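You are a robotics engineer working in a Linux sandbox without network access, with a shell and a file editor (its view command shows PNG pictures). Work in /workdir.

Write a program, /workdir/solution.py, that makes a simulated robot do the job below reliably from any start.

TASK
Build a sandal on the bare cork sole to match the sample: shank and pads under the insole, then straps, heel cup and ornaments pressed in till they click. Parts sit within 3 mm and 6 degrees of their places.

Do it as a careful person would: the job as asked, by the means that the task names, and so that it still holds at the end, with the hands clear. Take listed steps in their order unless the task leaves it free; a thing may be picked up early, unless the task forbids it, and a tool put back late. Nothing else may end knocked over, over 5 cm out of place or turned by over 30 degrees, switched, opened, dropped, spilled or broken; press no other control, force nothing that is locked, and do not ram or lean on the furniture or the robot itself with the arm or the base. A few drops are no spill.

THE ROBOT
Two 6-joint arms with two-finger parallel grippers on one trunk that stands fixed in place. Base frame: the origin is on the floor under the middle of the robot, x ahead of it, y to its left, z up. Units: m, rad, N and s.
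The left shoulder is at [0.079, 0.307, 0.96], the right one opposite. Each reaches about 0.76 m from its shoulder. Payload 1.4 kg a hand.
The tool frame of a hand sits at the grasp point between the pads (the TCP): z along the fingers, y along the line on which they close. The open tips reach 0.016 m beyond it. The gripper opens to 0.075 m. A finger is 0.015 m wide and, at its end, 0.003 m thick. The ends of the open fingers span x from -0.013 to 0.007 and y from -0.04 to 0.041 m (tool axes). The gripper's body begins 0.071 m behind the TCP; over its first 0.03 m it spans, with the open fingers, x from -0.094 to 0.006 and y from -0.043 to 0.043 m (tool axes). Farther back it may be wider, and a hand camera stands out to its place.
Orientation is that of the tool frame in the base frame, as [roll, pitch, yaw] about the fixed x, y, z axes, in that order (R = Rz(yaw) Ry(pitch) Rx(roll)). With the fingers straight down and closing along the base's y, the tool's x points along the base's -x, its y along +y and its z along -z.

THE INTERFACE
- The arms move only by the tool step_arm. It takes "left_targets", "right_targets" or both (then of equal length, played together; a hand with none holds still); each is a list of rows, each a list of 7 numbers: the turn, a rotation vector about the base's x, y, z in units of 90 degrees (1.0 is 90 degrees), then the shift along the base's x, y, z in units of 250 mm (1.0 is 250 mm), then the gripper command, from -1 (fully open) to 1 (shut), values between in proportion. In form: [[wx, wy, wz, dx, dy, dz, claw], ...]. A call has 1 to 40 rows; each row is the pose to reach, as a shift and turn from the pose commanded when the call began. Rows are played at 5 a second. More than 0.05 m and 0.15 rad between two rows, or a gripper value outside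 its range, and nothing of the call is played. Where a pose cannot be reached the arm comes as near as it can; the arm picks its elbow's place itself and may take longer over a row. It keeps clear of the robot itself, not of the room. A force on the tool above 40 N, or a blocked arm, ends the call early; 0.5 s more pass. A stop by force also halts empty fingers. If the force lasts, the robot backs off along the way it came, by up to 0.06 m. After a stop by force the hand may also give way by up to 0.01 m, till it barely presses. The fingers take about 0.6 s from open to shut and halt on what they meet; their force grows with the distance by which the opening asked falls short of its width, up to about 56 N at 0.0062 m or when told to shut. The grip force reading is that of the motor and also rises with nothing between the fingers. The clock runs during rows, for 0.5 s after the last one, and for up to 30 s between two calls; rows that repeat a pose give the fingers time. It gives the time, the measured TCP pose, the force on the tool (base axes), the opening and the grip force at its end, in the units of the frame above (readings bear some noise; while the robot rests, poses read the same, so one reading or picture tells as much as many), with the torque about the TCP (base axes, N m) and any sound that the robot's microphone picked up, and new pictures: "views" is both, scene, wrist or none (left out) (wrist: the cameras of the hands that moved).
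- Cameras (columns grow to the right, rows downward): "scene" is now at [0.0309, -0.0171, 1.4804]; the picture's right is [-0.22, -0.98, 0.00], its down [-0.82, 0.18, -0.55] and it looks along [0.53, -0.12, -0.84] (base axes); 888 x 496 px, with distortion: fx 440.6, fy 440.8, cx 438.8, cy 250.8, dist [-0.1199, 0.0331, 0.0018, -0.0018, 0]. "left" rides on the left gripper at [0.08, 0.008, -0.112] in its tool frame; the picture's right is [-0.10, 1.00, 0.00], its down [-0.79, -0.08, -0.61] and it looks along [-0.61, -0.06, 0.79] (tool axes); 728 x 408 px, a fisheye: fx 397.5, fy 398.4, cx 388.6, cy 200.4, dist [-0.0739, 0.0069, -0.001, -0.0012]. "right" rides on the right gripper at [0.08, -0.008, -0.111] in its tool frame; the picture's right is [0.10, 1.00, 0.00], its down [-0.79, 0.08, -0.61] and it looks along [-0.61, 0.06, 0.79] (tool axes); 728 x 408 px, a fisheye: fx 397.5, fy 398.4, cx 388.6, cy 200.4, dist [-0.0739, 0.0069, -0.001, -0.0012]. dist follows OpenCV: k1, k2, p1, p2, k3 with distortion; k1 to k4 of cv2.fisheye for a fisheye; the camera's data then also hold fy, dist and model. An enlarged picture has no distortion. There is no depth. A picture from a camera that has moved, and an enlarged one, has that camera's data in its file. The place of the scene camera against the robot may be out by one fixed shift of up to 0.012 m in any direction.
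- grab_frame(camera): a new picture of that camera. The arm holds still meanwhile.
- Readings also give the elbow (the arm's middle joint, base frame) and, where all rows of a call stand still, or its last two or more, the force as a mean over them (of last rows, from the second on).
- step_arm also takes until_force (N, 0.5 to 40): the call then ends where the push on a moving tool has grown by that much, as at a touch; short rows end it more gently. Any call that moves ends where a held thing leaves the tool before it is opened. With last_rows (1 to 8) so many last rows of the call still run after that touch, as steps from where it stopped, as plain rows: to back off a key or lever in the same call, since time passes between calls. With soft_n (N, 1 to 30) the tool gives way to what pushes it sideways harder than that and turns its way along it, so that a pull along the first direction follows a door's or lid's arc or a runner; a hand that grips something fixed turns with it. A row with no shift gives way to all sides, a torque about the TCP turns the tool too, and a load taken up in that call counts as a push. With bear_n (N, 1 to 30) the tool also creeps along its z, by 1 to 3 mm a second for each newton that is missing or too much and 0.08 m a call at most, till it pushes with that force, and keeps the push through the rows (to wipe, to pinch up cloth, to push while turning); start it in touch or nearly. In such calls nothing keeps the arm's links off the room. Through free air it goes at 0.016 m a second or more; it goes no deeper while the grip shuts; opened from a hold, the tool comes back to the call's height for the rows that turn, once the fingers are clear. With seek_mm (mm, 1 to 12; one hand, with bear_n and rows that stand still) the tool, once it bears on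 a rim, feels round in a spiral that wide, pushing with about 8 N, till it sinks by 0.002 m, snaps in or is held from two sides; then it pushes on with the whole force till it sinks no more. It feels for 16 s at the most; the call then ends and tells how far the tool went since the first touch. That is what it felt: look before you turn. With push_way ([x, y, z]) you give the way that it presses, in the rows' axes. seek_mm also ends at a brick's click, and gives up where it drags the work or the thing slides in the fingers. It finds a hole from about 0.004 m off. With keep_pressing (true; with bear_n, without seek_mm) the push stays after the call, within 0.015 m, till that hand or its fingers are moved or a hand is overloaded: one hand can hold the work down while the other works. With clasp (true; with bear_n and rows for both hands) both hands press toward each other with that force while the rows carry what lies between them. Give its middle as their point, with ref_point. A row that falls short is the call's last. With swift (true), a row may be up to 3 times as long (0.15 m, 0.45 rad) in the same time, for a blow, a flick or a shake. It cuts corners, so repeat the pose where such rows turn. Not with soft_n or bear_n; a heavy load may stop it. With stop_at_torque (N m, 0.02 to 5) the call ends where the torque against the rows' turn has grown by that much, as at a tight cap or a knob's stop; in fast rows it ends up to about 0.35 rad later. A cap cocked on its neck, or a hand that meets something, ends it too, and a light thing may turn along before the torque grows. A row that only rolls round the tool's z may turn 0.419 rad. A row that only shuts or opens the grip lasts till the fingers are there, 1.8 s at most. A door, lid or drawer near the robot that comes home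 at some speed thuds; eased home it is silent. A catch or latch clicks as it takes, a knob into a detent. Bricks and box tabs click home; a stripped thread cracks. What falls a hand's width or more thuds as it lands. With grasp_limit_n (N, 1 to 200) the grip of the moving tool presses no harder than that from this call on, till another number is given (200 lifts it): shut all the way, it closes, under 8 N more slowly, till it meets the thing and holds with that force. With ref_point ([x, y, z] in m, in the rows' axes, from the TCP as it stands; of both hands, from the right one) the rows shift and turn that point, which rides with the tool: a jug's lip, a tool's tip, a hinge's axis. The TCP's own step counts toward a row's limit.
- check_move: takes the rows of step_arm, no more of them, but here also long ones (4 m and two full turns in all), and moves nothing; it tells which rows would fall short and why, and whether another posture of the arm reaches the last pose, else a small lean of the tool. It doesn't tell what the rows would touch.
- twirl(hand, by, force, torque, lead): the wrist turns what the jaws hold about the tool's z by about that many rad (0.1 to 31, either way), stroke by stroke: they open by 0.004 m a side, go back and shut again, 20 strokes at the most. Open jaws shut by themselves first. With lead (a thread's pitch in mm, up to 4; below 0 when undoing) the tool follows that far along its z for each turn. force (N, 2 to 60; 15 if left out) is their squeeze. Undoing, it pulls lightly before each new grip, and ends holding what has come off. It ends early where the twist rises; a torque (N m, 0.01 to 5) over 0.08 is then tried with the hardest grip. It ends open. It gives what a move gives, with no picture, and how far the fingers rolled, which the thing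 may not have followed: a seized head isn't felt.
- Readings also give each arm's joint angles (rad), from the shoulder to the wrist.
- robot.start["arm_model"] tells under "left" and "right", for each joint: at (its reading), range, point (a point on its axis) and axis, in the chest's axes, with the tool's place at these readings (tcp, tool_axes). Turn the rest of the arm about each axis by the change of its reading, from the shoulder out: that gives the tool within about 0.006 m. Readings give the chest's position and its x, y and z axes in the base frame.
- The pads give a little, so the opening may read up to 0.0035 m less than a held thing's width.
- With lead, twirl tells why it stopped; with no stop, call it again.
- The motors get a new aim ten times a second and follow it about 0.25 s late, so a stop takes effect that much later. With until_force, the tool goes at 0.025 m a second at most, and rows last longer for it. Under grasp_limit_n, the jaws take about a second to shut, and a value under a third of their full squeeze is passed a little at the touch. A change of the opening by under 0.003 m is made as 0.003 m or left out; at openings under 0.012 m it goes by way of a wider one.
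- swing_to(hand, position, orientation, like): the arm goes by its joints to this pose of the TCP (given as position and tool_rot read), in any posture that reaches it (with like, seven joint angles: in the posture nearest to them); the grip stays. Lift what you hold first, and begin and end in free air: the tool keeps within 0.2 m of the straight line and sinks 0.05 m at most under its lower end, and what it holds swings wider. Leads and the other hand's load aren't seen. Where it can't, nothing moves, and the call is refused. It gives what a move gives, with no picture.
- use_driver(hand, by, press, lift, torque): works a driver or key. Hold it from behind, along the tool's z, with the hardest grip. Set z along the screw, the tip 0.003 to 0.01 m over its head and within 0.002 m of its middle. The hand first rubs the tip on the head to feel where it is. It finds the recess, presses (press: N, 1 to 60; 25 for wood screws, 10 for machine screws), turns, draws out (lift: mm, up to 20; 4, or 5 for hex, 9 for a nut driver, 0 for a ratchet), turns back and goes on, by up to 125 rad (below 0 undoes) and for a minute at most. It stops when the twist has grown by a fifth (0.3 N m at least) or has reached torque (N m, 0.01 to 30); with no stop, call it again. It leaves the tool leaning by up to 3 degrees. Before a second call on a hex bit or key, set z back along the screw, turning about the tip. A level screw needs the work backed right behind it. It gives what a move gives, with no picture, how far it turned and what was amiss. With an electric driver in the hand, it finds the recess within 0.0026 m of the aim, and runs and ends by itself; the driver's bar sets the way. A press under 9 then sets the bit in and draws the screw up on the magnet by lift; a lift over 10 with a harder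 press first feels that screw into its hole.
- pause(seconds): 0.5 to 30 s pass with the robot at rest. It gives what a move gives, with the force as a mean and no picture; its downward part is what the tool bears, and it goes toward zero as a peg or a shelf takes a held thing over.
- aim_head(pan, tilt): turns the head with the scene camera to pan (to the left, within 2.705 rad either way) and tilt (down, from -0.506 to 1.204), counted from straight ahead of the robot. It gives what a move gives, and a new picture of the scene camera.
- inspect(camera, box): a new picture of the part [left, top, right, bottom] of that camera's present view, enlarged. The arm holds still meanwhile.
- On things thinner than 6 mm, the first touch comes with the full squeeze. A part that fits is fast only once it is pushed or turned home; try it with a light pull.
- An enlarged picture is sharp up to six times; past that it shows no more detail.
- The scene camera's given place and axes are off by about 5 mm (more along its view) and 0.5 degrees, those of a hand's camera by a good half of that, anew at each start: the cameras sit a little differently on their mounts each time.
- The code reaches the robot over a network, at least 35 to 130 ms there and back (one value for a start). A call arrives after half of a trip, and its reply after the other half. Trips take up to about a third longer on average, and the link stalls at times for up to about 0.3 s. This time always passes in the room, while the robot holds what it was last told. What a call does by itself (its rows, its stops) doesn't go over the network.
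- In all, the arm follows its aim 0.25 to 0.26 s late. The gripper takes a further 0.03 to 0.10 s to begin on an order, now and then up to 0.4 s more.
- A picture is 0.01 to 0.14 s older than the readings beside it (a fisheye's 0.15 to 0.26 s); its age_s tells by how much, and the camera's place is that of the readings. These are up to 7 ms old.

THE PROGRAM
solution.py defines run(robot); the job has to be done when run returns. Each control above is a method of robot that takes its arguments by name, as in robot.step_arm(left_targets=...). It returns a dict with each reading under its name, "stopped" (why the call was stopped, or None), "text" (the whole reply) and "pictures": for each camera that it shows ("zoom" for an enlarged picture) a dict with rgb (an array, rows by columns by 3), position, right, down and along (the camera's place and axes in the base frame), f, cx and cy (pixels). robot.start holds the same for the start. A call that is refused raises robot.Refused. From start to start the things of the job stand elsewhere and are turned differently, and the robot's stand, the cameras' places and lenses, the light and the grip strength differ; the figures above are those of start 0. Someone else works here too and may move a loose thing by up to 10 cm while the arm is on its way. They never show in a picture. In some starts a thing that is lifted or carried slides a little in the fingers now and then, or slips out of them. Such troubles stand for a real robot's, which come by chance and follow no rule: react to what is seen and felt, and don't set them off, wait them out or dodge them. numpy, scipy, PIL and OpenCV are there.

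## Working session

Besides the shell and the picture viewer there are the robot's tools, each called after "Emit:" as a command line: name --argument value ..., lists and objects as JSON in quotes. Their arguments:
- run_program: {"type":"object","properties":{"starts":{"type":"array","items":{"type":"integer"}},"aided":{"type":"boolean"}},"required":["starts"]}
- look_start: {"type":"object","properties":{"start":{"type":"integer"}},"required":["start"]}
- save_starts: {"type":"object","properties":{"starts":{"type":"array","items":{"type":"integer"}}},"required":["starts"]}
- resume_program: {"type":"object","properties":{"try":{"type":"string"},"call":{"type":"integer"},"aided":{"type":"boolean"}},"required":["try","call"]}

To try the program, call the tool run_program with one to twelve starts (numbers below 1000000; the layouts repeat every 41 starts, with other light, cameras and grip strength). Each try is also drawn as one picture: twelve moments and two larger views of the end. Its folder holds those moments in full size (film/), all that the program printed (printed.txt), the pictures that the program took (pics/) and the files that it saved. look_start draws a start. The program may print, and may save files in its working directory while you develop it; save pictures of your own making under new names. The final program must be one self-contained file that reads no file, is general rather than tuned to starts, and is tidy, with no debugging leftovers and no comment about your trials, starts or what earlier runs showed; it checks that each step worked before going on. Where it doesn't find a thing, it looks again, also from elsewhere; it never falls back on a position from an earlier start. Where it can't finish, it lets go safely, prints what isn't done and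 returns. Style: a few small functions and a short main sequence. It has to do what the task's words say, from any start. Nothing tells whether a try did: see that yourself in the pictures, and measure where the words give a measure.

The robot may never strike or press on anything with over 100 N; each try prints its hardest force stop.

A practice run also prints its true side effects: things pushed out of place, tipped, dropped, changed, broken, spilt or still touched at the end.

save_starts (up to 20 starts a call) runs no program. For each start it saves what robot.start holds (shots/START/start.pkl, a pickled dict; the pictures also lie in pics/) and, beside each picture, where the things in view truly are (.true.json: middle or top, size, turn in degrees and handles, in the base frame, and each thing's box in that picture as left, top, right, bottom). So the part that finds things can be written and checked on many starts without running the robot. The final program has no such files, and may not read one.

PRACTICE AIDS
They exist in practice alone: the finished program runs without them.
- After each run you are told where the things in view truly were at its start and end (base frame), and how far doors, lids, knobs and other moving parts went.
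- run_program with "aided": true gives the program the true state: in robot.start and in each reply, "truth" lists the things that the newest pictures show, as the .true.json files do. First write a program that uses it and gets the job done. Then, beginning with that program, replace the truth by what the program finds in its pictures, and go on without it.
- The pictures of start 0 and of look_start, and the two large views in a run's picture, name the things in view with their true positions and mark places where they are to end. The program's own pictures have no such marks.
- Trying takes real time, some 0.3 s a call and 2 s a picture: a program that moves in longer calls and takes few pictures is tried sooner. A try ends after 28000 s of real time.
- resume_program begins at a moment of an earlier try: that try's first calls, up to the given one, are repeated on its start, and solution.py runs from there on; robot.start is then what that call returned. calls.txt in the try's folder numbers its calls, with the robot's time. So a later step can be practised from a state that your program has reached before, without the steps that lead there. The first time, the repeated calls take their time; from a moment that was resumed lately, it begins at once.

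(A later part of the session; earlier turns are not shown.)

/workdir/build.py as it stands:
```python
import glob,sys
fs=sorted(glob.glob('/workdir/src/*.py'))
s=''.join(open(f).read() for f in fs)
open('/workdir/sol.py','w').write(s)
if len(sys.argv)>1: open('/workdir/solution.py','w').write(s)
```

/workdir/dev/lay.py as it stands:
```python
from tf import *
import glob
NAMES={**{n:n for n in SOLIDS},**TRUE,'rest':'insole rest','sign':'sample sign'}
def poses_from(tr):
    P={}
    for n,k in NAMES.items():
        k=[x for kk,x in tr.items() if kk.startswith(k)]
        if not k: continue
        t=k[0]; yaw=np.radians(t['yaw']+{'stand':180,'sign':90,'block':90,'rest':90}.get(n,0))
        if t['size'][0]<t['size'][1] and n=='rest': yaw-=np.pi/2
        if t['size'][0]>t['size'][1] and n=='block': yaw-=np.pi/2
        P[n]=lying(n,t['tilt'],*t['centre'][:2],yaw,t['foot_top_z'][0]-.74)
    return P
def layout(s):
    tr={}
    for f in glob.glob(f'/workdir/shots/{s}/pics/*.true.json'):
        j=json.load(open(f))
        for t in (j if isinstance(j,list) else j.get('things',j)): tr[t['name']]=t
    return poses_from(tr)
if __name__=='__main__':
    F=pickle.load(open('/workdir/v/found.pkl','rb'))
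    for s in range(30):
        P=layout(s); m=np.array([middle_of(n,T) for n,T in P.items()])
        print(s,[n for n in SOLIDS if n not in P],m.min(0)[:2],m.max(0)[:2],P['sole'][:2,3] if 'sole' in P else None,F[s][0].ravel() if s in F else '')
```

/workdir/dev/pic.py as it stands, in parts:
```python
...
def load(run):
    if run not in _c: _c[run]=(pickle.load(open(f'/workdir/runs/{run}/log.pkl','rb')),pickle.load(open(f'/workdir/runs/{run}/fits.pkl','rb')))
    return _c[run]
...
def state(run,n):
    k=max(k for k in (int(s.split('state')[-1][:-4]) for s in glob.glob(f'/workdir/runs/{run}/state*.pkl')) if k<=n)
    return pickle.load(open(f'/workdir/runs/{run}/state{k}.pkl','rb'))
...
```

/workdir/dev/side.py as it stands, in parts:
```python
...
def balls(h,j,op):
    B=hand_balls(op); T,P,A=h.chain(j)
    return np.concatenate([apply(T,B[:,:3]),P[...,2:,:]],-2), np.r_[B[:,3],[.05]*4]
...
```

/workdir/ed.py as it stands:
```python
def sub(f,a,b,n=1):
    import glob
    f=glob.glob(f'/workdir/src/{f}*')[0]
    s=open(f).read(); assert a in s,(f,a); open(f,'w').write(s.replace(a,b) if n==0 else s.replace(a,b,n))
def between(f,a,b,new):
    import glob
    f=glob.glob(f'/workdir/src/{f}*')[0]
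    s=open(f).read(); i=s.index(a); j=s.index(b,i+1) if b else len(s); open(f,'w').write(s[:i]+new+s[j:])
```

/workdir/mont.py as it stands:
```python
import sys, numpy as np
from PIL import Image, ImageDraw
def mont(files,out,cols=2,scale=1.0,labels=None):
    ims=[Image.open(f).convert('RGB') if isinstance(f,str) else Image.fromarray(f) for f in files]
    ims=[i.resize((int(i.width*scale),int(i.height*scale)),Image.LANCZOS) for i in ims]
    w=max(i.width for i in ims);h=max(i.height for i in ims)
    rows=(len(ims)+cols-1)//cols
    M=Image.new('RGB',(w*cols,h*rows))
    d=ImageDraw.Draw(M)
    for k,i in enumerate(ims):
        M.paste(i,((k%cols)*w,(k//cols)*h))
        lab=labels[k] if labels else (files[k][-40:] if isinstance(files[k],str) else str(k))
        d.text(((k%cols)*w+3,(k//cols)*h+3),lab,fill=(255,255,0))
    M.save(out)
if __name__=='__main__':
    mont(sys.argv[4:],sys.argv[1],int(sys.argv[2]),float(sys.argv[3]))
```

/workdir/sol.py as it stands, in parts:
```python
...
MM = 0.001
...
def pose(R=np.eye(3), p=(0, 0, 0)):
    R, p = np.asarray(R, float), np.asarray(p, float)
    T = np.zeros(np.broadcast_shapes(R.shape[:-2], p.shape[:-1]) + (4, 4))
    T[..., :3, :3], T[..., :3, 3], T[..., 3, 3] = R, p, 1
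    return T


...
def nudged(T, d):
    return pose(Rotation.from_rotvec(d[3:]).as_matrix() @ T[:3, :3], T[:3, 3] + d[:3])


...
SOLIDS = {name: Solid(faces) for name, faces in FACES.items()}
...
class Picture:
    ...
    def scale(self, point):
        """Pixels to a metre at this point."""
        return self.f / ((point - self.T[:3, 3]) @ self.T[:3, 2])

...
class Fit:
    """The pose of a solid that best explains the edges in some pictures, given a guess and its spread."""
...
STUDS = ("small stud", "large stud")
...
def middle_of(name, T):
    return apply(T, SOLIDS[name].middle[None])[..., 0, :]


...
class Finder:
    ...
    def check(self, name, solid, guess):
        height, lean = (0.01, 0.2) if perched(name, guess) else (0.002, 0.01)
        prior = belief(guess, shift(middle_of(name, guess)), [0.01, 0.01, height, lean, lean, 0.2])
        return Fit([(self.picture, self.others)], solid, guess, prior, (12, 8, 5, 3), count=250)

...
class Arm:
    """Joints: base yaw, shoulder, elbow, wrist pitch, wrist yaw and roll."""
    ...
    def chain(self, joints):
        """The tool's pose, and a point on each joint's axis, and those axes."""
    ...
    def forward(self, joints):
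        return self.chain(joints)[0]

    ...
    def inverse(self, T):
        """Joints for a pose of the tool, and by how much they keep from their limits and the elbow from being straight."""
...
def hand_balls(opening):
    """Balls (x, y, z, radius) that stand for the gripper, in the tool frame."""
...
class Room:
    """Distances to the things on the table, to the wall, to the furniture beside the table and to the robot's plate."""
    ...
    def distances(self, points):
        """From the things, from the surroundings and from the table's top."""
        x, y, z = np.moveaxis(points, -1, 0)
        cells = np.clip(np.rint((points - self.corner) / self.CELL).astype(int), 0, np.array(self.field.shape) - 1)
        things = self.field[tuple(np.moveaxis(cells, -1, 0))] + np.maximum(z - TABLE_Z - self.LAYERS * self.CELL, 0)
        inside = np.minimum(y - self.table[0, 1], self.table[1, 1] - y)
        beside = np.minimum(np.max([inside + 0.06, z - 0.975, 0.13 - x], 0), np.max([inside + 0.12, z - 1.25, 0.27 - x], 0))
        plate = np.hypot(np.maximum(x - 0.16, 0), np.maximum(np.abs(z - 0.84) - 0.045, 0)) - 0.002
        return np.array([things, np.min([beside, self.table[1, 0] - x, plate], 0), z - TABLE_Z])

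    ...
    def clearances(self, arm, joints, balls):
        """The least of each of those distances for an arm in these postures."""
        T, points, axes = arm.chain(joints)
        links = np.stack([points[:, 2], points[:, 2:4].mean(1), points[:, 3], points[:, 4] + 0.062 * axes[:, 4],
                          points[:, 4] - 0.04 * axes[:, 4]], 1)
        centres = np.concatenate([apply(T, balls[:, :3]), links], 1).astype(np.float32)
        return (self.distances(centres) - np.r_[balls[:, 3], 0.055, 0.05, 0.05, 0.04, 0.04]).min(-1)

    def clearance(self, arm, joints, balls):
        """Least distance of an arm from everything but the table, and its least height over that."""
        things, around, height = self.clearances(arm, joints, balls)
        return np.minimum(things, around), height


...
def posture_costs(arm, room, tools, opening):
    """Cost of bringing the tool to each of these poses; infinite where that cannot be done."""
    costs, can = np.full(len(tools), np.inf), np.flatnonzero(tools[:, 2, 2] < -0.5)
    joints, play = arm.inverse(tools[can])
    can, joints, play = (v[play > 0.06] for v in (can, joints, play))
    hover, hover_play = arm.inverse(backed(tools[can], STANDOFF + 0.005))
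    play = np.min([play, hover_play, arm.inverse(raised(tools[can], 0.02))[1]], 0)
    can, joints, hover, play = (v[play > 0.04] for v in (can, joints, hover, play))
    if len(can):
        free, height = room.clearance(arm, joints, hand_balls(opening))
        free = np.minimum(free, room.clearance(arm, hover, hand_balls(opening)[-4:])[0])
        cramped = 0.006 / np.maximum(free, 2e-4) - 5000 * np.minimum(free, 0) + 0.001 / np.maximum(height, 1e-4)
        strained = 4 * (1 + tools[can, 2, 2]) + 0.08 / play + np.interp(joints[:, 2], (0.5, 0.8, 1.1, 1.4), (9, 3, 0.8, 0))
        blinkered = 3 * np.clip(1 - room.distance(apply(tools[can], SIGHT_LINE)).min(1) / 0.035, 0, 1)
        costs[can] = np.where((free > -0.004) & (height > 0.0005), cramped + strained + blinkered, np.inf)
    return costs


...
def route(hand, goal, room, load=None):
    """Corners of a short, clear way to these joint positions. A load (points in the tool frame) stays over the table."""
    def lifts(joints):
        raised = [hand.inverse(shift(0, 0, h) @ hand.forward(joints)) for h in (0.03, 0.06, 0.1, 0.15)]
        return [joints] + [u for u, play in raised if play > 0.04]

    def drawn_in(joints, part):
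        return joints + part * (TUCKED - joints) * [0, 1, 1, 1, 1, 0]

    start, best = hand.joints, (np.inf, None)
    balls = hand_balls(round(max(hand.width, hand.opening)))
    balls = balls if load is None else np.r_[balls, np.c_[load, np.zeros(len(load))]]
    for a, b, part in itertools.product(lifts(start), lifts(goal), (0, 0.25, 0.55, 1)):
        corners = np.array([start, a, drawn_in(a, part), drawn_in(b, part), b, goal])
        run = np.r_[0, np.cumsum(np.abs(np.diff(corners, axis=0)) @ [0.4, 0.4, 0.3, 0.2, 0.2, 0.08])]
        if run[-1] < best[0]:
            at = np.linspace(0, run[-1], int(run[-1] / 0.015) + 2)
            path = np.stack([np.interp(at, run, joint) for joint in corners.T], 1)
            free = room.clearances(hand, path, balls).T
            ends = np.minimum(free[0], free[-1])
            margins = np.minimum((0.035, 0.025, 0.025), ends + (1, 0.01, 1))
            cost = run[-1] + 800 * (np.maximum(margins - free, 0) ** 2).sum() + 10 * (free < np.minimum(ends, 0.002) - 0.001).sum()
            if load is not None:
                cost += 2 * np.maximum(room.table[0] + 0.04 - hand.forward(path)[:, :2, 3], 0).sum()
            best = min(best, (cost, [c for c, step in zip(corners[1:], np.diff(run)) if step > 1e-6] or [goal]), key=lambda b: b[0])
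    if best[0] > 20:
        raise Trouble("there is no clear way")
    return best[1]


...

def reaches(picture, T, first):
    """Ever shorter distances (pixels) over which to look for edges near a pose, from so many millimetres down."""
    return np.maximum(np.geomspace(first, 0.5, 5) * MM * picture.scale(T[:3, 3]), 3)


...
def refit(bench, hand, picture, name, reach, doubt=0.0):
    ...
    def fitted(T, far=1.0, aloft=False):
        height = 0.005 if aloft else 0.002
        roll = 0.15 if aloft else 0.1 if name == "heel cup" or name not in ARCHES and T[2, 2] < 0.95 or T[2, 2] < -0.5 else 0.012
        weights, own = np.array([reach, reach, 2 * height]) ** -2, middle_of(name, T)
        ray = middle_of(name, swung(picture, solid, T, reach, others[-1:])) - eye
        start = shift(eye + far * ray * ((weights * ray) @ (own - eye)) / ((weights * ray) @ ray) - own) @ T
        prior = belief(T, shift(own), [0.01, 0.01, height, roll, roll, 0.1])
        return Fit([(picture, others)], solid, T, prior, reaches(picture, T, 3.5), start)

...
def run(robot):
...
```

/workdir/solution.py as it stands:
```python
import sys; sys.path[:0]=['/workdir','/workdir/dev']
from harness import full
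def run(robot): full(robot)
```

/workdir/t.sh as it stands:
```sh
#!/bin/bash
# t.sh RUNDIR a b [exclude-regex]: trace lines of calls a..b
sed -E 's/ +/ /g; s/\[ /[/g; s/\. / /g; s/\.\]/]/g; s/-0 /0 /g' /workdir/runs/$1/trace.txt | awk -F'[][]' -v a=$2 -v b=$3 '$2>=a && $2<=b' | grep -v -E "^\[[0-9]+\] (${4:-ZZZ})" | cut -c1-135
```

```bash
cd /workdir; python3 - <<'E'
from ed import *
sub('70','''def reaches(picture, T, first):
    """Ever shorter distances (pixels) over which to look for edges near a pose, from so many millimetres down."""
    return np.maximum(np.geomspace(first, 0.5, 5) * MM * picture.scale(T[:3, 3]), 3)''','''def reaches(picture, T, first, least=3):
    """Ever shorter distances (pixels) over which to look for edges near a pose, from so many millimetres down."""
    return np.maximum(np.geomspace(first, 0.5, 5) * MM * picture.scale(T[:3, 3]), least)''')
sub('70',"reaches(picture, T, 3.5), start)","reaches(picture, T, 3.5, 5 if name in STUDS else 3), start)")
sub('40',"""        return Fit([(self.picture, self.others)], solid, guess, prior, (12, 8, 5, 3), count=250)""","""        reaches = (12, 8, 5, 5 if self.close and name in STUDS else 3)
        return Fit([(self.picture, self.others)], solid, guess, prior, reaches, count=250)""")
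E
python3 build.py; cd dev; python3 - <<'E'
from pic import *
L,F=load('060_start28'); st=state('060_start28',492)
print(st['table']); 
for n in (492,493,494):
    e=L[n]; print(n,e.keys() if n==492 else ''); print(str(e.get('text'))[:700])
print([ (t['name'],t['centre'],t.get('size')) for t in L[0]['truth'] if t['centre'][1]<-.45])
A=Arm('right'); h=st['hands'][1]; print(h['offsets'],h['base'])
j=np.array([-0.709,.614,1.77,1.091,.906,.037]); T,pts,ax=A.chain(j); print(T,pts,ax)
E
ls /workdir/runs/060_start28 | grep -v "^f0" | head -30; ls /workdir/runs/060_start28/film
```

```text
[[ 0.23 -0.54]
 [ 0.65  0.66]]
492 dict_keys(['stopped', 'text', '1.94 times; it has an f, cx and cy of its own', 'truth', 'pictures', 'call', 'args', 'n', 'wall'])
1.94 times; it has an f, cx and cy of its own
493 
time_s: 940.8
left_position: [0.1251, 0.4325, 1.0354]
left_tool_rot: [3.126, 0.312, -2.076]
left_ft_force: [-1.2, -0.3, -0.5]
left_moment: [0.04, 0.01, 0.02]
left_width: 0.0713
left_finger_force: 0.0
left_joint angles: [-1.096, -0.553, 0.0, 1.986, 1.396, 1.578, -0.03]
left_elbow: [0.0059, 0.1941, 1.185]
right_position: [0.3371, -0.4008, 0.8607]
right_tool_rot: [2.487, -0.356, 2.401]
right_ft_force: [1.3, -0.7, 0.0]
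right_moment: [0.06, 0.02, 0.03]
right_width: 0.0251
right_finger_force: 0.1
right_joint angles: [-0.709, 0.614, 0.0, 1.77, 1.091, 0.906, 0.037]
right_elbow: [0.1911, -0.4119, 1.176]
right joints allow a turn about the tool's z of: [2.094, -2.094]
the right forearm leant on someth
494 
time_s: 941.6
left_position: [0.1251, 0.4326, 1.0354]
left_tool_rot: [3.126, 0.312, -2.076]
left_ft_force: [0.8, -0.2, -0.8]
left_moment: [0.05, -0.03, 0.02]
left_width: 0.0713
left_finger_force: 0.1
left_joint angles: [-1.096, -0.553, 0.0, 1.986, 1.396, 1.578, -0.03]
left_elbow: [0.0059, 0.1941, 1.185]
right_position: [0.3372, -0.4004, 0.8607]
right_tool_rot: [2.487, -0.357, 2.402]
right_ft_force: [-0.2, 0.0, 0.0]
right_moment: [0.03, 0.01, 0.0]
right_width: 0.0251
right_finger_force: 0.1
right_joint angles: [-0.709, 0.614, 0.0, 1.77, 1.091, 0.906, 0.038]
right_elbow: [0.1911, -0.4119, 1.176]
chest position: [0.0001, -0.0001, 0.96]
chest axes: [[1.0, 0.0, 0.0], [0.0, 1.0, 0.0], [0.0, 0.0, 1
[]
[ 0.    0.01  0.01  0.06  0.01 -0.03] [ 0.08 -0.3   0.96]
[[-0.69  0.62  0.36  0.36]
 [ 0.63  0.28  0.73 -0.39]
 [ 0.35  0.73 -0.58  0.89]
 [ 0.    0.    0.    1.  ]] [[ 0.06 -0.3   0.96]
 [ 0.08 -0.31  0.96]
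 [ 0.19 -0.41  1.18]
 [ 0.35 -0.55  1.04]
 [ 0.33 -0.53  0.97]
 [ 0.33 -0.53  0.97]] [[ 0.    0.    1.  ]
 [ 0.65  0.76  0.  ]
 [ 0.65  0.76  0.  ]
 [ 0.65  0.76  0.  ]
 [ 0.72 -0.62 -0.33]
 [ 0.36  0.73 -0.58]]
calls.txt
film
film.png
fits.pkl
log.pkl
pics
printed.txt
solution.py
state123.pkl
state154.pkl
state205.pkl
state269.pkl
state327.pkl
state396.pkl
state489.pkl
state536.pkl
state577.pkl
state60.pkl
state618.pkl
state87.pkl
trace.txt
00_0s.png
01_54s.png
02_102s.png
03_150s.png
04_217s.png
05_309s.png
06_434s.png
07_597s.png
08_807s.png
09_908s.png
10_1065s.png
11_1236s.png
```

```bash
cd /workdir/dev; python3 - <<'E'
from pic import *
L,F=load('060_start28'); st=state('060_start28',492)
print(L[493]['text'][680:1100]); print(L[493]['stopped'])
for n in range(488,499):
    e=L[n]; a=e['args']; print(n,e['call'],len(a.get('right_targets',[])),e.get('right_position'),e.get('right_joint angles'),e.get('right_elbow'))
print([ (t['name'],t['centre'],t.get('size')) for t in L[0]['truth'] ][:30])
E
cat ../runs/060_start28/printed.txt | head -20
```

```text
earm leant on something, up to 11 N
chest position: [0.0001, -0.0001, 0.96]
chest axes: [[1.0, 0.0, 0.0], [0.0, 1.0, 0.0], [0.0, 0.0, 1.0]]
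head pan, tilt: [0.0, 1.0]
stops so far: 1
stopped in row 20 (right hand): the arm was blocked; the commanded pose is now the measured one
stopped in row 20 (right hand): the arm was blocked; the commanded pose is now the measured one
488 step_arm 0 [0.1262, -0.4317, 1.0364] [-1.105, -0.564, 0.0, 1.988, 1.395, 1.578, 0.03] [0.006, -0.1919, 1.183]
489 step_arm 0 [0.1262, -0.4317, 1.0364] [-1.105, -0.564, 0.0, 1.988, 1.395, 1.578, 0.03] [0.006, -0.1919, 1.183]
490 step_arm 0 [0.1262, -0.4317, 1.0364] [-1.105, -0.564, 0.0, 1.988, 1.395, 1.578, 0.03] [0.006, -0.1919, 1.183]
491 step_arm 20 [0.3494, -0.405, 0.8532] [-0.346, 0.161, 0.0, 2.159, 0.639, 1.344, -1.11] [0.1189, -0.3212, 1.2209]
492 inspect 0 None None None
493 step_arm 20 [0.3371, -0.4008, 0.8607] [-0.709, 0.614, 0.0, 1.77, 1.091, 0.906, 0.037] [0.1911, -0.4119, 1.176]
494 swing_to 0 [0.3372, -0.4004, 0.8607] [-0.709, 0.614, 0.0, 1.77, 1.091, 0.906, 0.038] [0.1911, -0.4119, 1.176]
495 step_arm 20 [0.3405, -0.3783, 0.8986] [-0.037, -0.01, 0.0, 2.21, 0.764, 1.723, -1.386] [0.0769, -0.3009, 1.224]
496 step_arm 8 [0.3558, -0.3617, 0.9312] [0.127, -0.161, 0.0, 2.323, 0.679, 1.927, -1.754] [0.038, -0.3029, 1.2211]
497 inspect 0 None None None
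498 step_arm 14 [0.3464, -0.4058, 0.8553] [-0.353, 0.143, 0.0, 2.171, 0.635, 1.34, -1.094] [0.1139, -0.3201, 1.2209]
[('cork sole', [0.425, 0.084, 0.757], [0.098, 0.254, 0.034]), ('shoe shank', [0.443, 0.339, 0.755], [0.014, 0.09, 0.006]), ('heel pad', [0.39, 0.452, 0.744], [0.036, 0.036, 0.009]), ('forefoot pad', [0.32, 0.107, 0.744], [0.052, 0.03, 0.009]), ('leather insole', [0.294, 0.335, 0.756], [0.079, 0.235, 0.004]), ('heel cup', [0.434, -0.113, 0.763], [0.068, 0.047, 0.057]), ('toe strap', [0.305, -0.027, 0.749], [0.083, 0.018, 0.036]), ('wide strap', [0.308, -0.135, 0.757], [0.087, 0.034, 0.053]), ('instep strap', [0.304, -0.271, 0.753], [0.073, 0.026, 0.076]), ('small dome stud', [0.368, -0.378, 0.747], [0.014, 0.014, 0.014]), ('sandal buckle', [0.525, -0.256, 0.762], [0.056, 0.029, 0.009]), ('large dome stud', [0.482, -0.351, 0.747], [0.022, 0.022, 0.014]), ('ornament stand', [0.488, -0.254, 0.749], [0.05, 0.15, 0.018]), ('insole rest', [0.295, 0.336, 0.747], [0.22, 0.03, 0.014]), ('finished sandal', [0.56, 0.097, 0.795], [0.098, 0.254, 0.109]), ('sample sign', [0.59, -0.155, 0.765], [0.096, 0.04, 0.05])]
instep strap: the instep strap is not where it was
heel cup: the heel cup is not held as it should be
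small stud: the arm was stopped
```

View /workdir/runs/060_start28/film/09_908s.png

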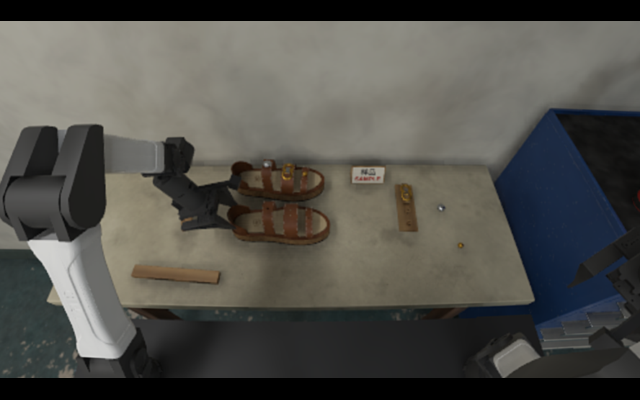

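```bash
cd /workdir/dev; python3 - <<'E'
from pic import *
np.set_printoptions(precision=3)
L,F=load('060_start28'); st=state('060_start28',492)
h=st['hands'][1]; A=Arm('right'); A.base=h['base']; print(h['offsets'],h['base'],st['table'],st['correction'][:3,3])
room=Room(st['table'],[])
j=np.array([-0.709,.614,1.77,1.091,-(0.906-np.pi/2),.037])
print(Arm('right').forward(j)[:3,3])
for jj in (j,j+h['offsets']):
    print(room.clearances(A,jj[None],hand_balls(25)).T); T,p,ax=A.chain(jj); print(p,p[4]+.062*ax[4],p[4]-.04*ax[4], (T@h['mount'])[:3,3])
rows=np.array(L[493]['args']['right_targets']); print(rows[[0,5,10,15,16,17,18,19]])
E
ls ../shots | head -50 | tr '\n' ' '
```

```text
[ 0.     0.007  0.015  0.056  0.007 -0.034] [ 0.079 -0.3    0.962] [[ 0.229 -0.536]
 [ 0.649  0.664]] [ 0.009 -0.008  0.   ]
[ 0.337 -0.401  0.861]
[[ 0.14  -0.016  0.099]]
[[ 0.079 -0.3    0.962]
 [ 0.094 -0.313  0.962]
 [ 0.209 -0.412  1.178]
 [ 0.37  -0.55   1.041]
 [ 0.352 -0.534  0.971]
 [ 0.352 -0.534  0.971]] [ 0.396 -0.572  0.951] [ 0.323 -0.509  0.985] [ 0.273 -0.425  0.965]
[[ 0.143 -0.01   0.102]]
[[ 0.079 -0.3    0.962]
 [ 0.094 -0.313  0.962]
 [ 0.21  -0.413  1.177]
 [ 0.369 -0.549  1.036]
 [ 0.346 -0.529  0.968]
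 [ 0.346 -0.529  0.968]] [ 0.39  -0.566  0.943] [ 0.319 -0.506  0.984] [ 0.265 -0.422  0.97 ]
[[-0.001  0.    -0.002  0.03  -0.014  0.143  0.36 ]
 [ 0.068  0.047 -0.124 -0.011 -0.017  0.502  0.36 ]
 [ 0.24   0.178 -0.423 -0.032 -0.016  0.283  0.36 ]
 [ 0.405  0.333 -0.726 -0.049 -0.007  0.107  0.36 ]
 [ 0.437  0.368 -0.786 -0.05  -0.007  0.076  0.36 ]
 [ 0.469  0.403 -0.846 -0.052 -0.007  0.046  0.36 ]
 [ 0.501  0.441 -0.906 -0.052 -0.008  0.018  0.36 ]
 [ 0.532  0.48  -0.965 -0.053 -0.011 -0.01   0.36 ]]
0 1 10 11 12 13 14 15 16 17 18 19 2 20 21 22 23 24 25 26 27 28 29 3 4 5 6 7 8 9 
```

```bash
cd /workdir; ./t.sh 060_start24 460 480 evenness; cd dev; python3 - <<'E'
from pic import *
np.set_printoptions(precision=3)
L,F=load('060_start24'); st=state('060_start24',462)
h=st['hands'][1]; A=Arm('right'); A.base=h['base']; print(h['offsets'],h['base'],st['table'],st['correction'][:3,3])
room=Room(st['table'],[(SOLIDS[n],T) for n,T in st['poses'].items()])
for n in range(462,472):
    e=L[n]
    if 'right_joint angles' not in e: continue
    q=e['right_joint angles']; j=np.array([q[0],q[1],q[3],q[4],-(q[5]-np.pi/2),q[6]])+h['offsets']
    print(n,e['call'],len(e['args'].get('right_targets',[])),e['right_position'],e['right_tool_rot'],q,e['right_ft_force'],room.clearances(A,j[None],hand_balls(round(e['right_width']*1e3))).T,e['stopped'])
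print({n:middle_of(n,T) for n,T in st['poses'].items()})
E
```

```text
[462] small stud r q 0.89 n 369 [3.9 -2.7 12.7 -179.3 0.6 9.8]
[462] sign r q 0.76 n 388 [0.4 -4.7 3.5 0 0.5 0.3]
[462] TROUBLE no hand can get at the small stud
[464] sole r q 0.85 n 32 [-0.3 0 -0.2 0.1 0.4 0.2]
[464] buckle r q 0.67 n 302 [2.3 -3.7 0.6 -0.2 0.1 0.1]
[464] stand r q 0.91 n 341 [3 -2.5 0.4 0 0.2 -0.7]
[464] sign r q 0.53 n 431 [8.6 0.2 3.3 -0.7 -1.2 -0.5]
[464] scan [55.1 -24.1 74 ] {'small stud': array([549., -241., 747])}
[466] small stud r q 0.94 n 411 [3 5 -1.3 -16.3 -44.6 143.2]
[466] sign r q 0.83 n 353 [0.8 -3.5 4.5 -0.3 0.5 -0.4]
[469] TROUBLE the arm is held up
[473] sole r q 0.92 n 30 [-1.2 1.3 -0.2 0.1 0.5 0.5]
[473] buckle r q 0.67 n 377 [24.6 9.4 -0.6 -0.2 0.2 2 ]
[473] stand r q 0.94 n 393 [25.4 9.3 0.1 0 0.1 2.6]
[473] sign r q 0.52 n 420 [7.4 5.4 3.4 -0.7 -1.5 0.1]
[473] scan [55.2 -23.6 74 ] {'small stud': array([549., -240., 745])}
[476] small stud r q 0.96 n 403 [-2.5 3.7 -5 26.9 -6.4 2.1]
[476] buckle r q 0.81 n 31 [-3.6 3.6 0 0 0 0.3]
[476] stand r q 0.93 n 302 [-2.7 0.8 -2.7 1.4 0.6 -0.3]
[476] sign r q 0.79 n 419 [1.6 6.6 -1 -0.1 3.6 0 ]
[478] small stud r q 0.95 n 412 [0.2 0.8 0.7 2.8 -2.2 -0.2]
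[479] at grasp [1.8 1.4 -0.5 -9.6 -9.2 4 ]
[480] at grasp [1.7 0.4 -0.1 3.2 -5.6 -0.3]
[ 0.002 -0.001  0.01   0.028 -0.03  -0.017] [ 0.07  -0.295  0.96 ] [[ 0.275 -0.626]
 [ 0.695  0.574]] [0.007 0.002 0.   ]
463 step_arm 18 [0.5537, -0.2378, 0.8919] [-3.004, -0.478, -1.567] [0.36, 1.084, 0.0, 0.693, 1.398, 2.066, -1.239] [-0.6, 0.6, -1.0] [[0.096 0.06  0.133]] None
465 step_arm 13 [0.5306, -0.2582, 0.8509] [3.135, 0.304, -2.379] [0.075, 0.77, 0.0, 1.258, 0.88, 1.374, -0.665] [1.9, 0.3, 0.3] [[0.093 0.062 0.09 ]] None
467 step_arm 20 [0.5078, -0.2595, 0.8828] [2.541, -0.323, 1.991] [-0.188, 0.536, 0.0, 1.77, 0.456, 1.002, 1.175] [1.0, -0.1, 0.9] [[0.092 0.135 0.111]] None
468 step_arm 14 [0.5344, -0.2822, 0.8212] [2.77, -1.136, 1.375] [-0.318, 0.913, 0.0, 1.906, -0.26, 0.489, 2.046] [-3.0, 0.1, 10.6] [[-0.003  0.133  0.006]] None
469 step_arm 2 [0.5345, -0.2816, 0.8259] [2.749, -1.147, 1.4] [-0.318, 0.906, 0.0, 1.906, -0.262, 0.476, 2.047] [-0.2, 0.6, -1.0] [[0.    0.133 0.01 ]] None
470 step_arm 20 [0.4978, -0.236, 0.8775] [2.789, 0.152, 2.7] [0.009, 0.593, 0.0, 1.497, 0.759, 1.318, 0.459] [-3.1, 0.2, -0.4] [[0.123 0.098 0.104]] None
471 step_arm 20 [0.5371, -0.239, 0.9262] [-2.979, -0.424, -1.587] [0.358, 0.922, 0.0, 0.841, 1.375, 2.025, -1.232] [-0.1, 0.7, 0.2] [[0.131 0.078 0.165]] None
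{'sole': array([ 0.468, -0.036,  0.753]), 'sample': array([0.606, 0.003, 0.794]), 'rest': array([0.355, 0.3  , 0.747]), 'block': array([0.494, 0.174, 0.746]), 'buckle': array([ 0.573, -0.374,  0.762]), 'stand': array([ 0.535, -0.376,  0.749]), 'sign': array([ 0.636, -0.253,  0.765]), 'small stud': array([ 0.547, -0.238,  0.747]), 'large stud': array([ 0.557, -0.477,  0.747])}
```

```bash
cd /workdir; cat dev/tp.py; cd dev; time python3 tp.py 17 28 2>&1 | tail -26 | cut -c1-150
```

```text
from lay import *
class A(Arm):
    failed=()
    def __init__(s,side): super().__init__(side); s.joints=TUCKED.copy()
ARMS=[A('left'),A('right')]
ORDER=['shank','heel pad','forefoot pad','insole','toe strap','wide strap','instep strap','heel cup','small stud','buckle','large stud']
def full(s):
    P=layout(s); m=np.array([middle_of(n,T) for n,T in P.items()]); far=max(m[:,0].max()+.055,.6); y=(m[:,1].min()+m[:,1].max())/2
    far=max(far,P['sole'][0,3]+.2)
    for k in('block','rest','stand'):
        if k in P: P[k]=shift(0,0,-.002)@P[k]
    return np.array([[far-.42,y-.6],[far,y+.6]]),P
def desc(a,g,T): 
    z=(T@g.T)[:3,2]; return f"{a.side[0]}{np.degrees(np.arccos(-z[2])):.0f}"
if __name__=='__main__':
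  for s in map(int,sys.argv[1:]):
    tab,P=full(s); built=(); out=[]; t=time.time()
    for n in ORDER:
        if n in P:
            things=lambda:[(sandal(built) if k=='sole' else SOLIDS[k],T) for k,T in P.items() if k!=n]
            room=Room(tab,things()); seat=P['sole']@SEATS[n]
            plan=Plan(ARMS,n,P[n],seat,room); txt=''; T=P[n]
            try:
              for k in range(5):
                a,g,tool=plan.choose(T,room,0); grip=g.T; Tt=tool@inv(g.T)
                goal,done=plan.goal(a,g,grip)
                txt+=(' ' if k==0 else ',')+desc(a,g,Tt)+'>'+desc(a,g,goal)[1:]; T=settled(n,goal)
                if done: break
              else: txt+=' LOOP'
            except Trouble as e: txt+=' FAIL '+str(e)[:8]
            out.append(n[:4]+txt); del P[n]
        built+=(n,)
    print(s,round(time.time()-t),'s',' | '.join(out),flush=True)
17 28 s shan l0>0 | heel l35>35 | fore l30>30 | inso l0>0 | toe  r47>38,l0>0 | wide r1>1,l51>43,l10>10 | inst r30>54,l0>0 | heel r30>30,r45>45,l0>0 | 
28 16 s shan l0>0 | heel l5>5 | fore l10>10 | inso l0>0 | toe  l1>1,l47>38,l20>20 | wide r51>43,l10>10 | inst r30>54,l10>10 | heel r0>0,r45>45,l0>0 | 
real	0m44.346s
user	0m45.690s
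sys	0m1.054s
```

```bash
cd /workdir; python3 - <<'E'
from ed import *
sub('60',"np.max([inside + 0.06, z - 0.975, 0.13 - x], 0), np.max([inside + 0.12, z - 1.25, 0.27 - x], 0))","np.max([inside + 0.045, z - 0.99, 0.12 - x], 0), np.max([inside + 0.11, z - 1.25, 0.26 - x], 0))")
sub('60',"room.clearance(arm, hover, hand_balls(opening)[-4:])[0]","room.clearance(arm, hover, hand_balls(opening)[-60:])[0]")
sub('60',"""            cost = run[-1] + 800 * (np.maximum(margins - free, 0) ** 2).sum() + 10 * (free < np.minimum(ends, 0.002) - 0.001).sum()
""","""            touches = (free < np.minimum(ends, 0.002) - 0.001).sum(0)
            cost = run[-1] + 800 * (np.maximum(margins - free, 0) ** 2).sum() + touches @ (10, 20, 10)
""")
E
python3 build.py; python3 -c "
from sol import *
np.set_printoptions(precision=0,suppress=True,linewidth=150)
b=hand_balls(30)*1e3; print(len(b)); print(np.unique(b[:,2]))"
```

```text
119
[-155. -115.  -75.  -62.  -54.  -52.  -43.  -34.  -24.  -20.  -16.  -12.   -8.   -4.    0.    4.    8.   12.   16.   17.]
```

```bash
cd /workdir; python3 - <<'E'
from ed import *
sub('60',"""        free, height = room.clearance(arm, joints, hand_balls(opening))
        free = np.minimum(free, room.clearance(arm, hover, hand_balls(opening)[-60:])[0])
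""","""        balls = hand_balls(opening)
        free, height = room.clearance(arm, joints, balls)
        free = np.minimum(free, room.clearance(arm, hover, balls[balls[:, 2] < -0.05])[0])
""")
E
python3 build.py; cd dev; (python3 tp.py $(seq 0 2 29) > /tmp/tpa.txt 2>&1 &) ; python3 tp.py $(seq 1 2 29) > /tmp/tpb.txt 2>&1; sleep 20; cat /tmp/tpa.txt /tmp/tpb.txt | sort -n | grep -c . ; grep -h -E "FAIL|LOOP" /tmp/tpa.txt /tmp/tpb.txt; cat /tmp/tpa.txt /tmp/tpb.txt | sort -n | head -3
```

```text
30
0 28 s shan l30>30,r30>30 | heel l45>45 | fore l40>40,r20>20 | inso r40>40 | toe  r15>15,r47>38,r20>20 | wide l51>40,r30>30 | inst r15>15,l43>47,r30>30 | heel r30>57,r30>30 | smal r20>20 | buck r50>50 | larg r30>30
1 22 s shan l30>30 | heel l40>40 | fore l10>10,r10>10 | inso l20>20 | toe  r47>38,r10>10 | wide r1>1,r51>43,r20>20 | inst r43>47,r20>20 | heel r30>57,l10>10 | smal r15>15 | buck r20>20 | larg r20>20
2 23 s shan l30>30 | heel l20>20 | fore l30>30 | inso l20>20 | toe  r47>38,r10>10 | wide r51>43,r20>20 | inst r30>54,r30>30 | heel r45>45,l10>10 | smal r15>15 | buck r20>20 | larg r25>25
```

```bash
cd /workdir; ./t.sh 060_start2 215 240 "aim|sole|evenness" | head -40; echo; ./t.sh 060_start2 372 392 "aim|sole|evenness" | head -40
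```

```text
[215] toe strap r q 0.99 n 382 [-4.4 6.2 -3.1 0.2 0.3 1.7]
[217] toe strap r q 0.90 n 337 [-0.7 -2.1 2.5 -0.4 -0.5 -2.2]
[218] at grasp [-0.2 -2 0.2 -4 -3.7 -6.1]
[219] gripped toe strap 3.3 5.282962144684704 30.8
[221] hold toe strap r q 0.86 n 503 [3.2 7.9 -1.7 -2 1.1 4.4]
[224] hold toe strap r q 0.90 n 502 [-0.6 1.5 4.3 1.7 -0.2 0 ]
[225] put down [-2.1 -1.8 5.1 -11.5 20.7 -1.7]
[231] toe strap r q 0.14 n 338 [1.6 -15.6 -1.5 -0.1 0.2 -0.4]
[231] TROUBLE the toe strap is not where it was
[234] stand r q 0.95 n 379 [-7.6 3.4 -2.7 -0.5 0.4 0.2]
[234] instep strap r q 0.94 n 51 [-7.1 6.9 -0.3 -0.1 0.1 0.4]
[234] large stud r q 0.95 n 418 [-6.8 6.1 -0.1 0 -0.1 -0.2]
[234] small stud r q 0.00 n 0 [0 0 0 0 0 0]
[234] scan [33.9 -24.9 74 ] {'toe strap': array([343., -270., 745])}
[237] toe strap r q 0.96 n 345 [-1.2 4.2 -1.4 0 0.2 -1.5]
[237] large stud r q 0.94 n 352 [-0.5 0.2 -0.1 0.3 0.4 0.1]
[239] toe strap r q 0.98 n 337 [0.4 -1.3 0.5 -0.3 0.3 1.5]
[240] at grasp [-1.3 0.1 -0.5 -0.9 0.5 0.5]

[372] landed [0.4 0.5 -4.9 0.5 -0.4 0 ]
[374] down [0.5 0.1 -7 0.4 1.2 0.4] TRUE [2.6 -0.1 -6.7] yaw 0.0 tilt 4
[376] pressed 12 [-1.4 0.1 -1.6 0 0.7 0 ] [0.9, -1.5, 13.4] 0 TRUE [1.6 -0.1 0.8] yaw 0.0 tilt 2
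[377] pressed 19 [-3.7 0.1 -4.5 0.1 1.2 -0.1] [-1.5, 0.8, 17.9] 1 TRUE [0.6 -0.1 -0.2] yaw 0.0 tilt 0
[381] BUILT instep strap TRUE [-0.4 -0.1 -0.2] yaw 0.0 tilt 0
[381] CHECKPOINT instep strap t 747.0 wall 829
[385] heel cup r q 0.35 n 416 [18.1 11.4 3.4 -28.3 8.5 -5 ]
[385] TROUBLE the heel cup is not where it was
[387] small stud r q 0.72 n 372 [4.5 -0.9 -0.7 0 0 -0.1]
[387] scan [63.2 -37.6 74 ] {'heel cup': array([652., -339., 760])}
[389] heel cup r q 0.90 n 420 [1 -1.3 -0.5 -1.5 -0.1 -0.7]
[389] sign r q 0.87 n 219 [-5.6 -0.8 1.7 0.5 0.3 2 ]
[391] heel cup r q 0.84 n 422 [-0.8 1 1.5 0.7 0 0.2]
[392] at grasp [-0.4 -0.4 0.8 -2 1.4 -5.9]
```

```bash
cd /workdir; echo s8; ./t.sh 060_start8 268 300 "aim|sole|evenness|stand|sign|large|buckle" | head -30; echo; ./t.sh 060_start8 484 512 "aim|sole|evenness|stand|sign|large|buckle" | head -30; echo s28; ./t.sh 060_start28 425 445 "aim|sole|evenness|stand|sign|large|buckle" | head -30
```

```text
s8
[270] toe strap r q 0.99 n 382 [0.4 0.9 -0.1 0.2 0.3 0.7]
[272] toe strap r q 0.97 n 335 [0.2 -1.4 1.6 0.1 -0.4 -1.5]
[273] at grasp [-0.4 1.4 0.7 3.8 -4.9 -2 ]
[274] gripped toe strap 3.7 5.282962144684704 29.1
[276] hold toe strap r q 0.81 n 508 [0.3 3.4 -1.4 -0.3 0.6 2.9]
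[278] hold toe strap r q 0.89 n 493 [-0.8 1.1 4.6 0.3 -4.1 -0.2]
[279] put down [0.4 0.1 2.1 -6.4 -2.3 3.5]
[285] toe strap r q 0.33 n 419 [0.8 -9.1 3 42.4 -3 1.3]
[285] TROUBLE the toe strap is not where it was
[287] heel cup r q 0.93 n 336 [-5.4 1 -1.3 0.3 0.2 0.1]
[287] instep strap r q 1.00 n 75 [-4.6 1.2 0.2 0 0.1 -0.7]
[287] wide strap r q 0.89 n 219 [-4.7 1 -1.4 -0.2 0.1 0 ]
[287] scan [26 -23 74] {'toe strap': array([258., -254., 748])}
[290] toe strap r q 0.94 n 392 [2.8 -0.3 -1.9 -0.7 -0.3 0.5]
[290] heel cup r q 0.94 n 293 [2.1 -0.4 -0.8 0.1 0.4 0.3]
[290] instep strap r q 0.95 n 277 [-1.4 -1.4 -0.7 -0.3 -0.2 0.5]
[290] wide strap r q 0.81 n 265 [2.4 -1.4 -0.7 -0.2 0.2 -0.1]
[292] toe strap r q 0.91 n 391 [0.1 0.8 1.1 0.3 0.4 -0.5]
[293] at grasp [3 1.8 0.8 5.9 -3 -1.1]
[294] at grasp [1.7 -0.1 0.6 -1.2 -8 -1.9]
[295] gripped toe strap 4.0 5.971813602602696 32.4
[297] hold toe strap r q 0.95 n 498 [0.5 -1.3 1.3 0.5 -0.8 -0.4]
[300] hold toe strap r q 0.97 n 500 [0.1 0.2 -0.3 0.1 -0.1 0.2]

[484] small stud r q 0.94 n 353 [3.8 0.9 -3.1 0 0.1 -0.1]
[486] small stud r q 0.88 n 363 [-0.3 1.6 0.9 0.2 -0.3 -0.2]
[488] small stud r q 0.87 n 364 [-0.1 -0.1 -0.3 0.2 -0.1 1 ]
[491] felt small stud [-1.3 1.6 0.9] [-3.1, -0.1, 2.1]
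[494] at grasp [3.2 -0.9 4.1 -3.7 -6.2 0.3]
[495] at grasp [-1.5 -0.9 -2.2 0.8 5.8 -2.7]
[496] at grasp [3 -0.2 2 -3.1 -8 -0.7]
[498] gripped small stud 0.0 14.00000013051193 40.0
[500] hold small stud r q 0.27 n 373 [3.3 0.9 8.8 2 4.7 -1.2]
[500] TROUBLE the small stud is not held as it should be
[506] scan [49.1 -32.2 74 ] {'small stud': array([485., -324., 747])}
[509] small stud r q 0.78 n 409 [-0.9 7.8 -17 150.9 32.3 -4.7]
[511] small stud r q 0.93 n 352 [4.8 -0.8 1.6 -34.3 -56.1 96.9]
s28
[432] heel cup l q 0.87 n 382 [3.1 -5.8 -1.7 0.5 0.2 -0.6]
[434] heel cup l q 0.82 n 377 [-0.8 0.2 0.9 -0.3 -0.2 -0.2]
[435] at grasp [1.4 0.4 -0.8 -0.8 -0.8 -0.5]
[436] at grasp [-0.3 1.4 0.6 0.4 0.2 3.2]
[437] gripped heel cup 62.199999999999996 62.45175094236151 27.0
[439] hold heel cup l q 0.26 n 551 [1.1 -5.2 -6.6 -5.3 -2.2 -0.4]
[439] TROUBLE the heel cup is not held as it should be
```

```bash
cd /workdir; cat dev/moves.py | head -30; cd dev; python3 - <<'E'
from pic import *
np.set_printoptions(precision=3)
L,F=load('060_start8'); st=state('060_start8',484)
print(st['hands'][1]['lags']*1e3)
for n in range(483,500):
    e=L[n]
    if 'right_joint angles' not in e: continue
    q=e['right_joint angles']; print(n,e['call'],len(e['args'].get('right_targets',[])),e['right_position'],q,e['right_ft_force'],e['stopped'])
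E
```

```text
import sys,pickle,glob,numpy as np
for d in sorted(sum((glob.glob(f'/workdir/runs/{p}*') for p in sys.argv[1:]),[])):
    try: L=pickle.load(open(d+'/log.pkl','rb'))
    except Exception: continue
    last={}; pos={}; out=[]
    for n,e in enumerate(L):
        for s in ('left','right'):
            if s+'_position' in e: pos[s]=(np.array(e[s+'_position']),e[s+'_width'],e[s+'_finger_force'])
        if e.get('stopped') and 'left the tool' in e['stopped']: out.append(f'[{n}] SLIP')
        for t in e.get('truth') or []:
            if t['name'] in last:
                o,m=last[t['name']]; c=np.array(t['centre']); dd=np.linalg.norm(c-o['centre'])
                near=min(np.linalg.norm(p[0]-c) for p in pos.values()); held=any(p[2]>5 and np.linalg.norm(p[0]-c)<.08 for p in pos.values())
                if dd>.02 and not held: out.append(f"[{m}-{n}] {t['name']} by {((c-o['centre'])*1e3).round()} tilt {o['tilt']}->{t['tilt']} yaw {o['yaw']}->{t['yaw']} hand {near*1e3:.0f}")
            last[t['name']]=(t,n)
    print(d.split('/')[-1],len(L),*out[:5],sep=' | ')
[[ -0.347 -13.376  -8.577 -15.345  -8.336  -4.877]
 [  7.559  15.552   9.66    3.643  10.571   7.659]]
483 step_arm 18 [0.4677, -0.322, 0.8482] [-0.068, 0.585, 0.0, 1.581, 0.77, 1.536, -0.009] [0.3, 0.2, 0.3] None
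485 step_arm 5 [0.4855, -0.3224, 0.7854] [-0.065, 0.688, 0.0, 1.689, 0.478, 1.543, 0.005] [1.8, -0.3, -1.0] None
487 step_arm 4 [0.4823, -0.3212, 0.7885] [-0.065, 0.668, 0.0, 1.71, 0.473, 1.539, 0.014] [0.4, 0.3, -0.9] None
489 step_arm 2 [0.4823, -0.3211, 0.7886] [-0.065, 0.668, 0.0, 1.71, 0.473, 1.539, 0.014] [1.4, -0.8, -1.0] None
490 step_arm 7 [0.4965, -0.3208, 0.762] [-0.063, 0.757, 0.0, 1.679, 0.396, 1.531, -0.005] [1.1, -0.3, -0.4] None
491 step_arm 9 [0.4938, -0.3196, 0.7535] [-0.061, 0.773, 0.0, 1.689, 0.379, 1.527, -0.005] [-3.1, -0.1, 2.1] None
492 step_arm 6 [0.4955, -0.3203, 0.7608] [-0.063, 0.763, 0.0, 1.676, 0.403, 1.527, -0.003] [2.4, 0.3, -0.7] None
493 step_arm 2 [0.4953, -0.3201, 0.7608] [-0.063, 0.763, 0.0, 1.676, 0.403, 1.527, -0.003] [1.4, -0.4, -0.3] None
494 step_arm 5 [0.4913, -0.3202, 0.7549] [-0.065, 0.77, 0.0, 1.689, 0.391, 1.524, -0.005] [-1.9, -0.1, 0.0] None
495 step_arm 5 [0.4961, -0.3203, 0.761] [-0.063, 0.763, 0.0, 1.676, 0.401, 1.527, -0.007] [2.2, -1.1, -0.3] None
496 step_arm 5 [0.4915, -0.3209, 0.7569] [-0.066, 0.766, 0.0, 1.684, 0.401, 1.524, -0.007] [-0.1, -0.5, 0.2] None
497 step_arm 5 [0.4997, -0.3209, 0.7618] [-0.063, 0.768, 0.0, 1.662, 0.405, 1.527, -0.007] [0.4, -0.2, -0.4] None
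498 step_arm 2 [0.4996, -0.3211, 0.7618] [-0.065, 0.766, 0.0, 1.662, 0.405, 1.527, -0.007] [1.1, 0.0, 0.2] None
499 step_arm 7 [0.4948, -0.3209, 0.7834] [-0.065, 0.712, 0.0, 1.66, 0.469, 1.527, -0.007] [1.2, -0.2, -0.4] None
```

```bash
cd /workdir; python3 mont.py v/m.png 3 0.5 runs/060_start28/f0432_heel_cup.jpg runs/060_start28/f0434_heel_cup.jpg runs/060_start28/f0439_hold_heel_cup.jpg; ./t.sh 060_start28 439 470 "aim|sole|evenness|stand|sign|large|buckle" | head -20
```

```text
[439] hold heel cup l q 0.26 n 551 [1.1 -5.2 -6.6 -5.3 -2.2 -0.4]
[439] TROUBLE the heel cup is not held as it should be
[448] scan [29.8 14 74 ] {}
[462] heel cup l q 0.75 n 423 [-3.4 0.4 -1.6 3.3 -0.5 -0.4]
[464] heel cup l q 0.82 n 437 [-1.1 -3.3 0.4 -3.3 0.4 0.2]
[465] at grasp [0.9 -2.4 1.5 -10 -2.8 -1.4]
[466] at grasp [-2.6 2.1 -1.7 7.8 4.2 0.5]
[467] at grasp [-1.7 0.9 -1 3.4 2.4 -0.5]
[469] gripped heel cup 58.8 60.9630927622607 27.1
```

```bash
cd /workdir/dev; cat > aims.py <<'E'
from pic import *
def aims(run,side,a,b):
    L,F=load(run); ks=sorted(int(s.split('state')[-1][:-4]) for s in glob.glob(f'/workdir/runs/{run}/state*.pkl')); k=max(x for x in ks if x<=a)
    st=state(run,k); h=st['hands'][side=='right']; A=Arm(side); T=A.forward(h['aim']); o=A.outward
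    for n in range(k+1,b+1):
        e=L[n]
        if e['call']=='swing_to' and e['args']['hand']==side: T=pose(Rotation.from_euler('xyz',e['args']['orientation']).as_matrix(),e['args']['position'])
        rows=e['args'].get(side+'_targets')
        if not rows: continue
        Ts=[nudged(T,np.r_[np.array(r[3:6])*.25,np.array(r[:3])*np.pi/2]) for r in rows]; T=Ts[-1]
        R=pose(Rotation.from_euler('xyz',e[side+'_tool_rot']).as_matrix(),e[side+'_position']); j=A.inverse(R)[0]
        if n>=a: yield n,A.inverse(np.array(Ts))[0],j
if __name__=='__main__':
    np.set_printoptions(precision=0); last=None
    for n,q,j in aims(sys.argv[1],sys.argv[2],int(sys.argv[3]),int(sys.argv[4])):
        if last is not None: print(n,len(q),'peak-from',(q[-2]-last)[:4]*1e3,'end-from',(q[-1]-last)[:4]*1e3,'moved',(j-last)[:4]*1e3,'peak-now',(q[-2]-j)[:4]*1e3)
        last=j
E
python3 aims.py 060_start8 right 483 499; echo; python3 aims.py 060_start28 left 461 468
```

```text
485 5 peak-from [   8.  103.  127. -303.] end-from [   4.   88.  117. -294.] moved [   3.  104.  108. -292.] peak-now [  5.  -0.  19. -10.]
487 4 peak-from [  1. -43.  39. -18.] end-from [  2. -30.  26. -10.] moved [ -0. -20.  22.  -6.] peak-now [  1. -23.  17. -12.]
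489 2 peak-from [  2. -10.   4.  -4.] end-from [  2. -10.   4.  -4.] moved [ 0. -0. -0.  0.] peak-now [  2. -10.   4.  -4.]
490 7 peak-from [  5. 105. -48. -80.] end-from [  2.  91. -34. -71.] moved [  2.  89. -32. -75.] peak-now [  4.  16. -15.  -5.]
491 9 peak-from [ -4.  50.  14. -34.] end-from [ -1.  33.   2. -26.] moved [  1.  17.   9. -17.] peak-now [ -5.  33.   6. -17.]
492 6 peak-from [ -5. -27. -27.  31.] end-from [ -2. -11. -13.  24.] moved [ -1. -13. -12.  22.] peak-now [ -4. -15. -16.   9.]
493 2 peak-from [-1.  2. -1.  2.] end-from [-1.  2. -1.  2.] moved [ 0.  1. -2.  3.] peak-now [-1.  1.  1. -1.]
494 5 peak-from [ -6.  18.  18. -11.] end-from [-2.  3.  3. -4.] moved [ -2.   7.  15. -14.] peak-now [-3. 12.  3.  3.]
495 5 peak-from [ -1. -20. -31.  21.] end-from [ -0.  -5. -18.  15.] moved [  2.  -7. -15.  10.] peak-now [ -3. -13. -16.  10.]
496 5 peak-from [-6. 18. 10.  5.] end-from [-3.  4. -3.  5.] moved [-4.  5.  9.  0.] peak-now [-3. 13.  1.  5.]
497 5 peak-from [  5. -10. -27.   4.] end-from [  1.  -1. -16.   5.] moved [  3.   1. -24.   3.] peak-now [  2. -11.  -3.   0.]
498 2 peak-from [-1. -3.  8.  1.] end-from [-1. -3.  8.  1.] moved [-0. -0.  1. -0.] peak-now [-1. -2.  8.  2.]
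499 7 peak-from [ -4. -71. -15.  81.] end-from [ -1. -57.  -6.  75.] moved [ -0. -56.   0.  63.] peak-now [ -4. -14. -15.  18.]

463 5 peak-from [-142.  165.   77. -274.] end-from [-142.  151.   71. -269.] moved [-133.  149.   82. -276.] peak-now [-9. 17. -4.  1.]
465 8 peak-from [ -25.  162.   43. -209.] end-from [ -17.  148.   37. -205.] moved [ -11.  146.   48. -205.] peak-now [-14.  16.  -5.  -4.]
466 4 peak-from [-16. -13. -18.  -6.] end-from [ -8.   1. -12.  -1.] moved [ -5.  -0. -10.  -3.] peak-now [-11. -13.  -7.  -3.]
467 4 peak-from [  5. -13.   7.   2.] end-from [-3.  1.  2.  2.] moved [ 1. -2.  4.  1.] peak-now [  4. -11.   3.   1.]
468 4 peak-from [-5.  1.  6. -4.] end-from [-4.  3.  1.  1.] moved [-3.  2. -0.  1.] peak-now [-2. -1.  7. -5.]
```

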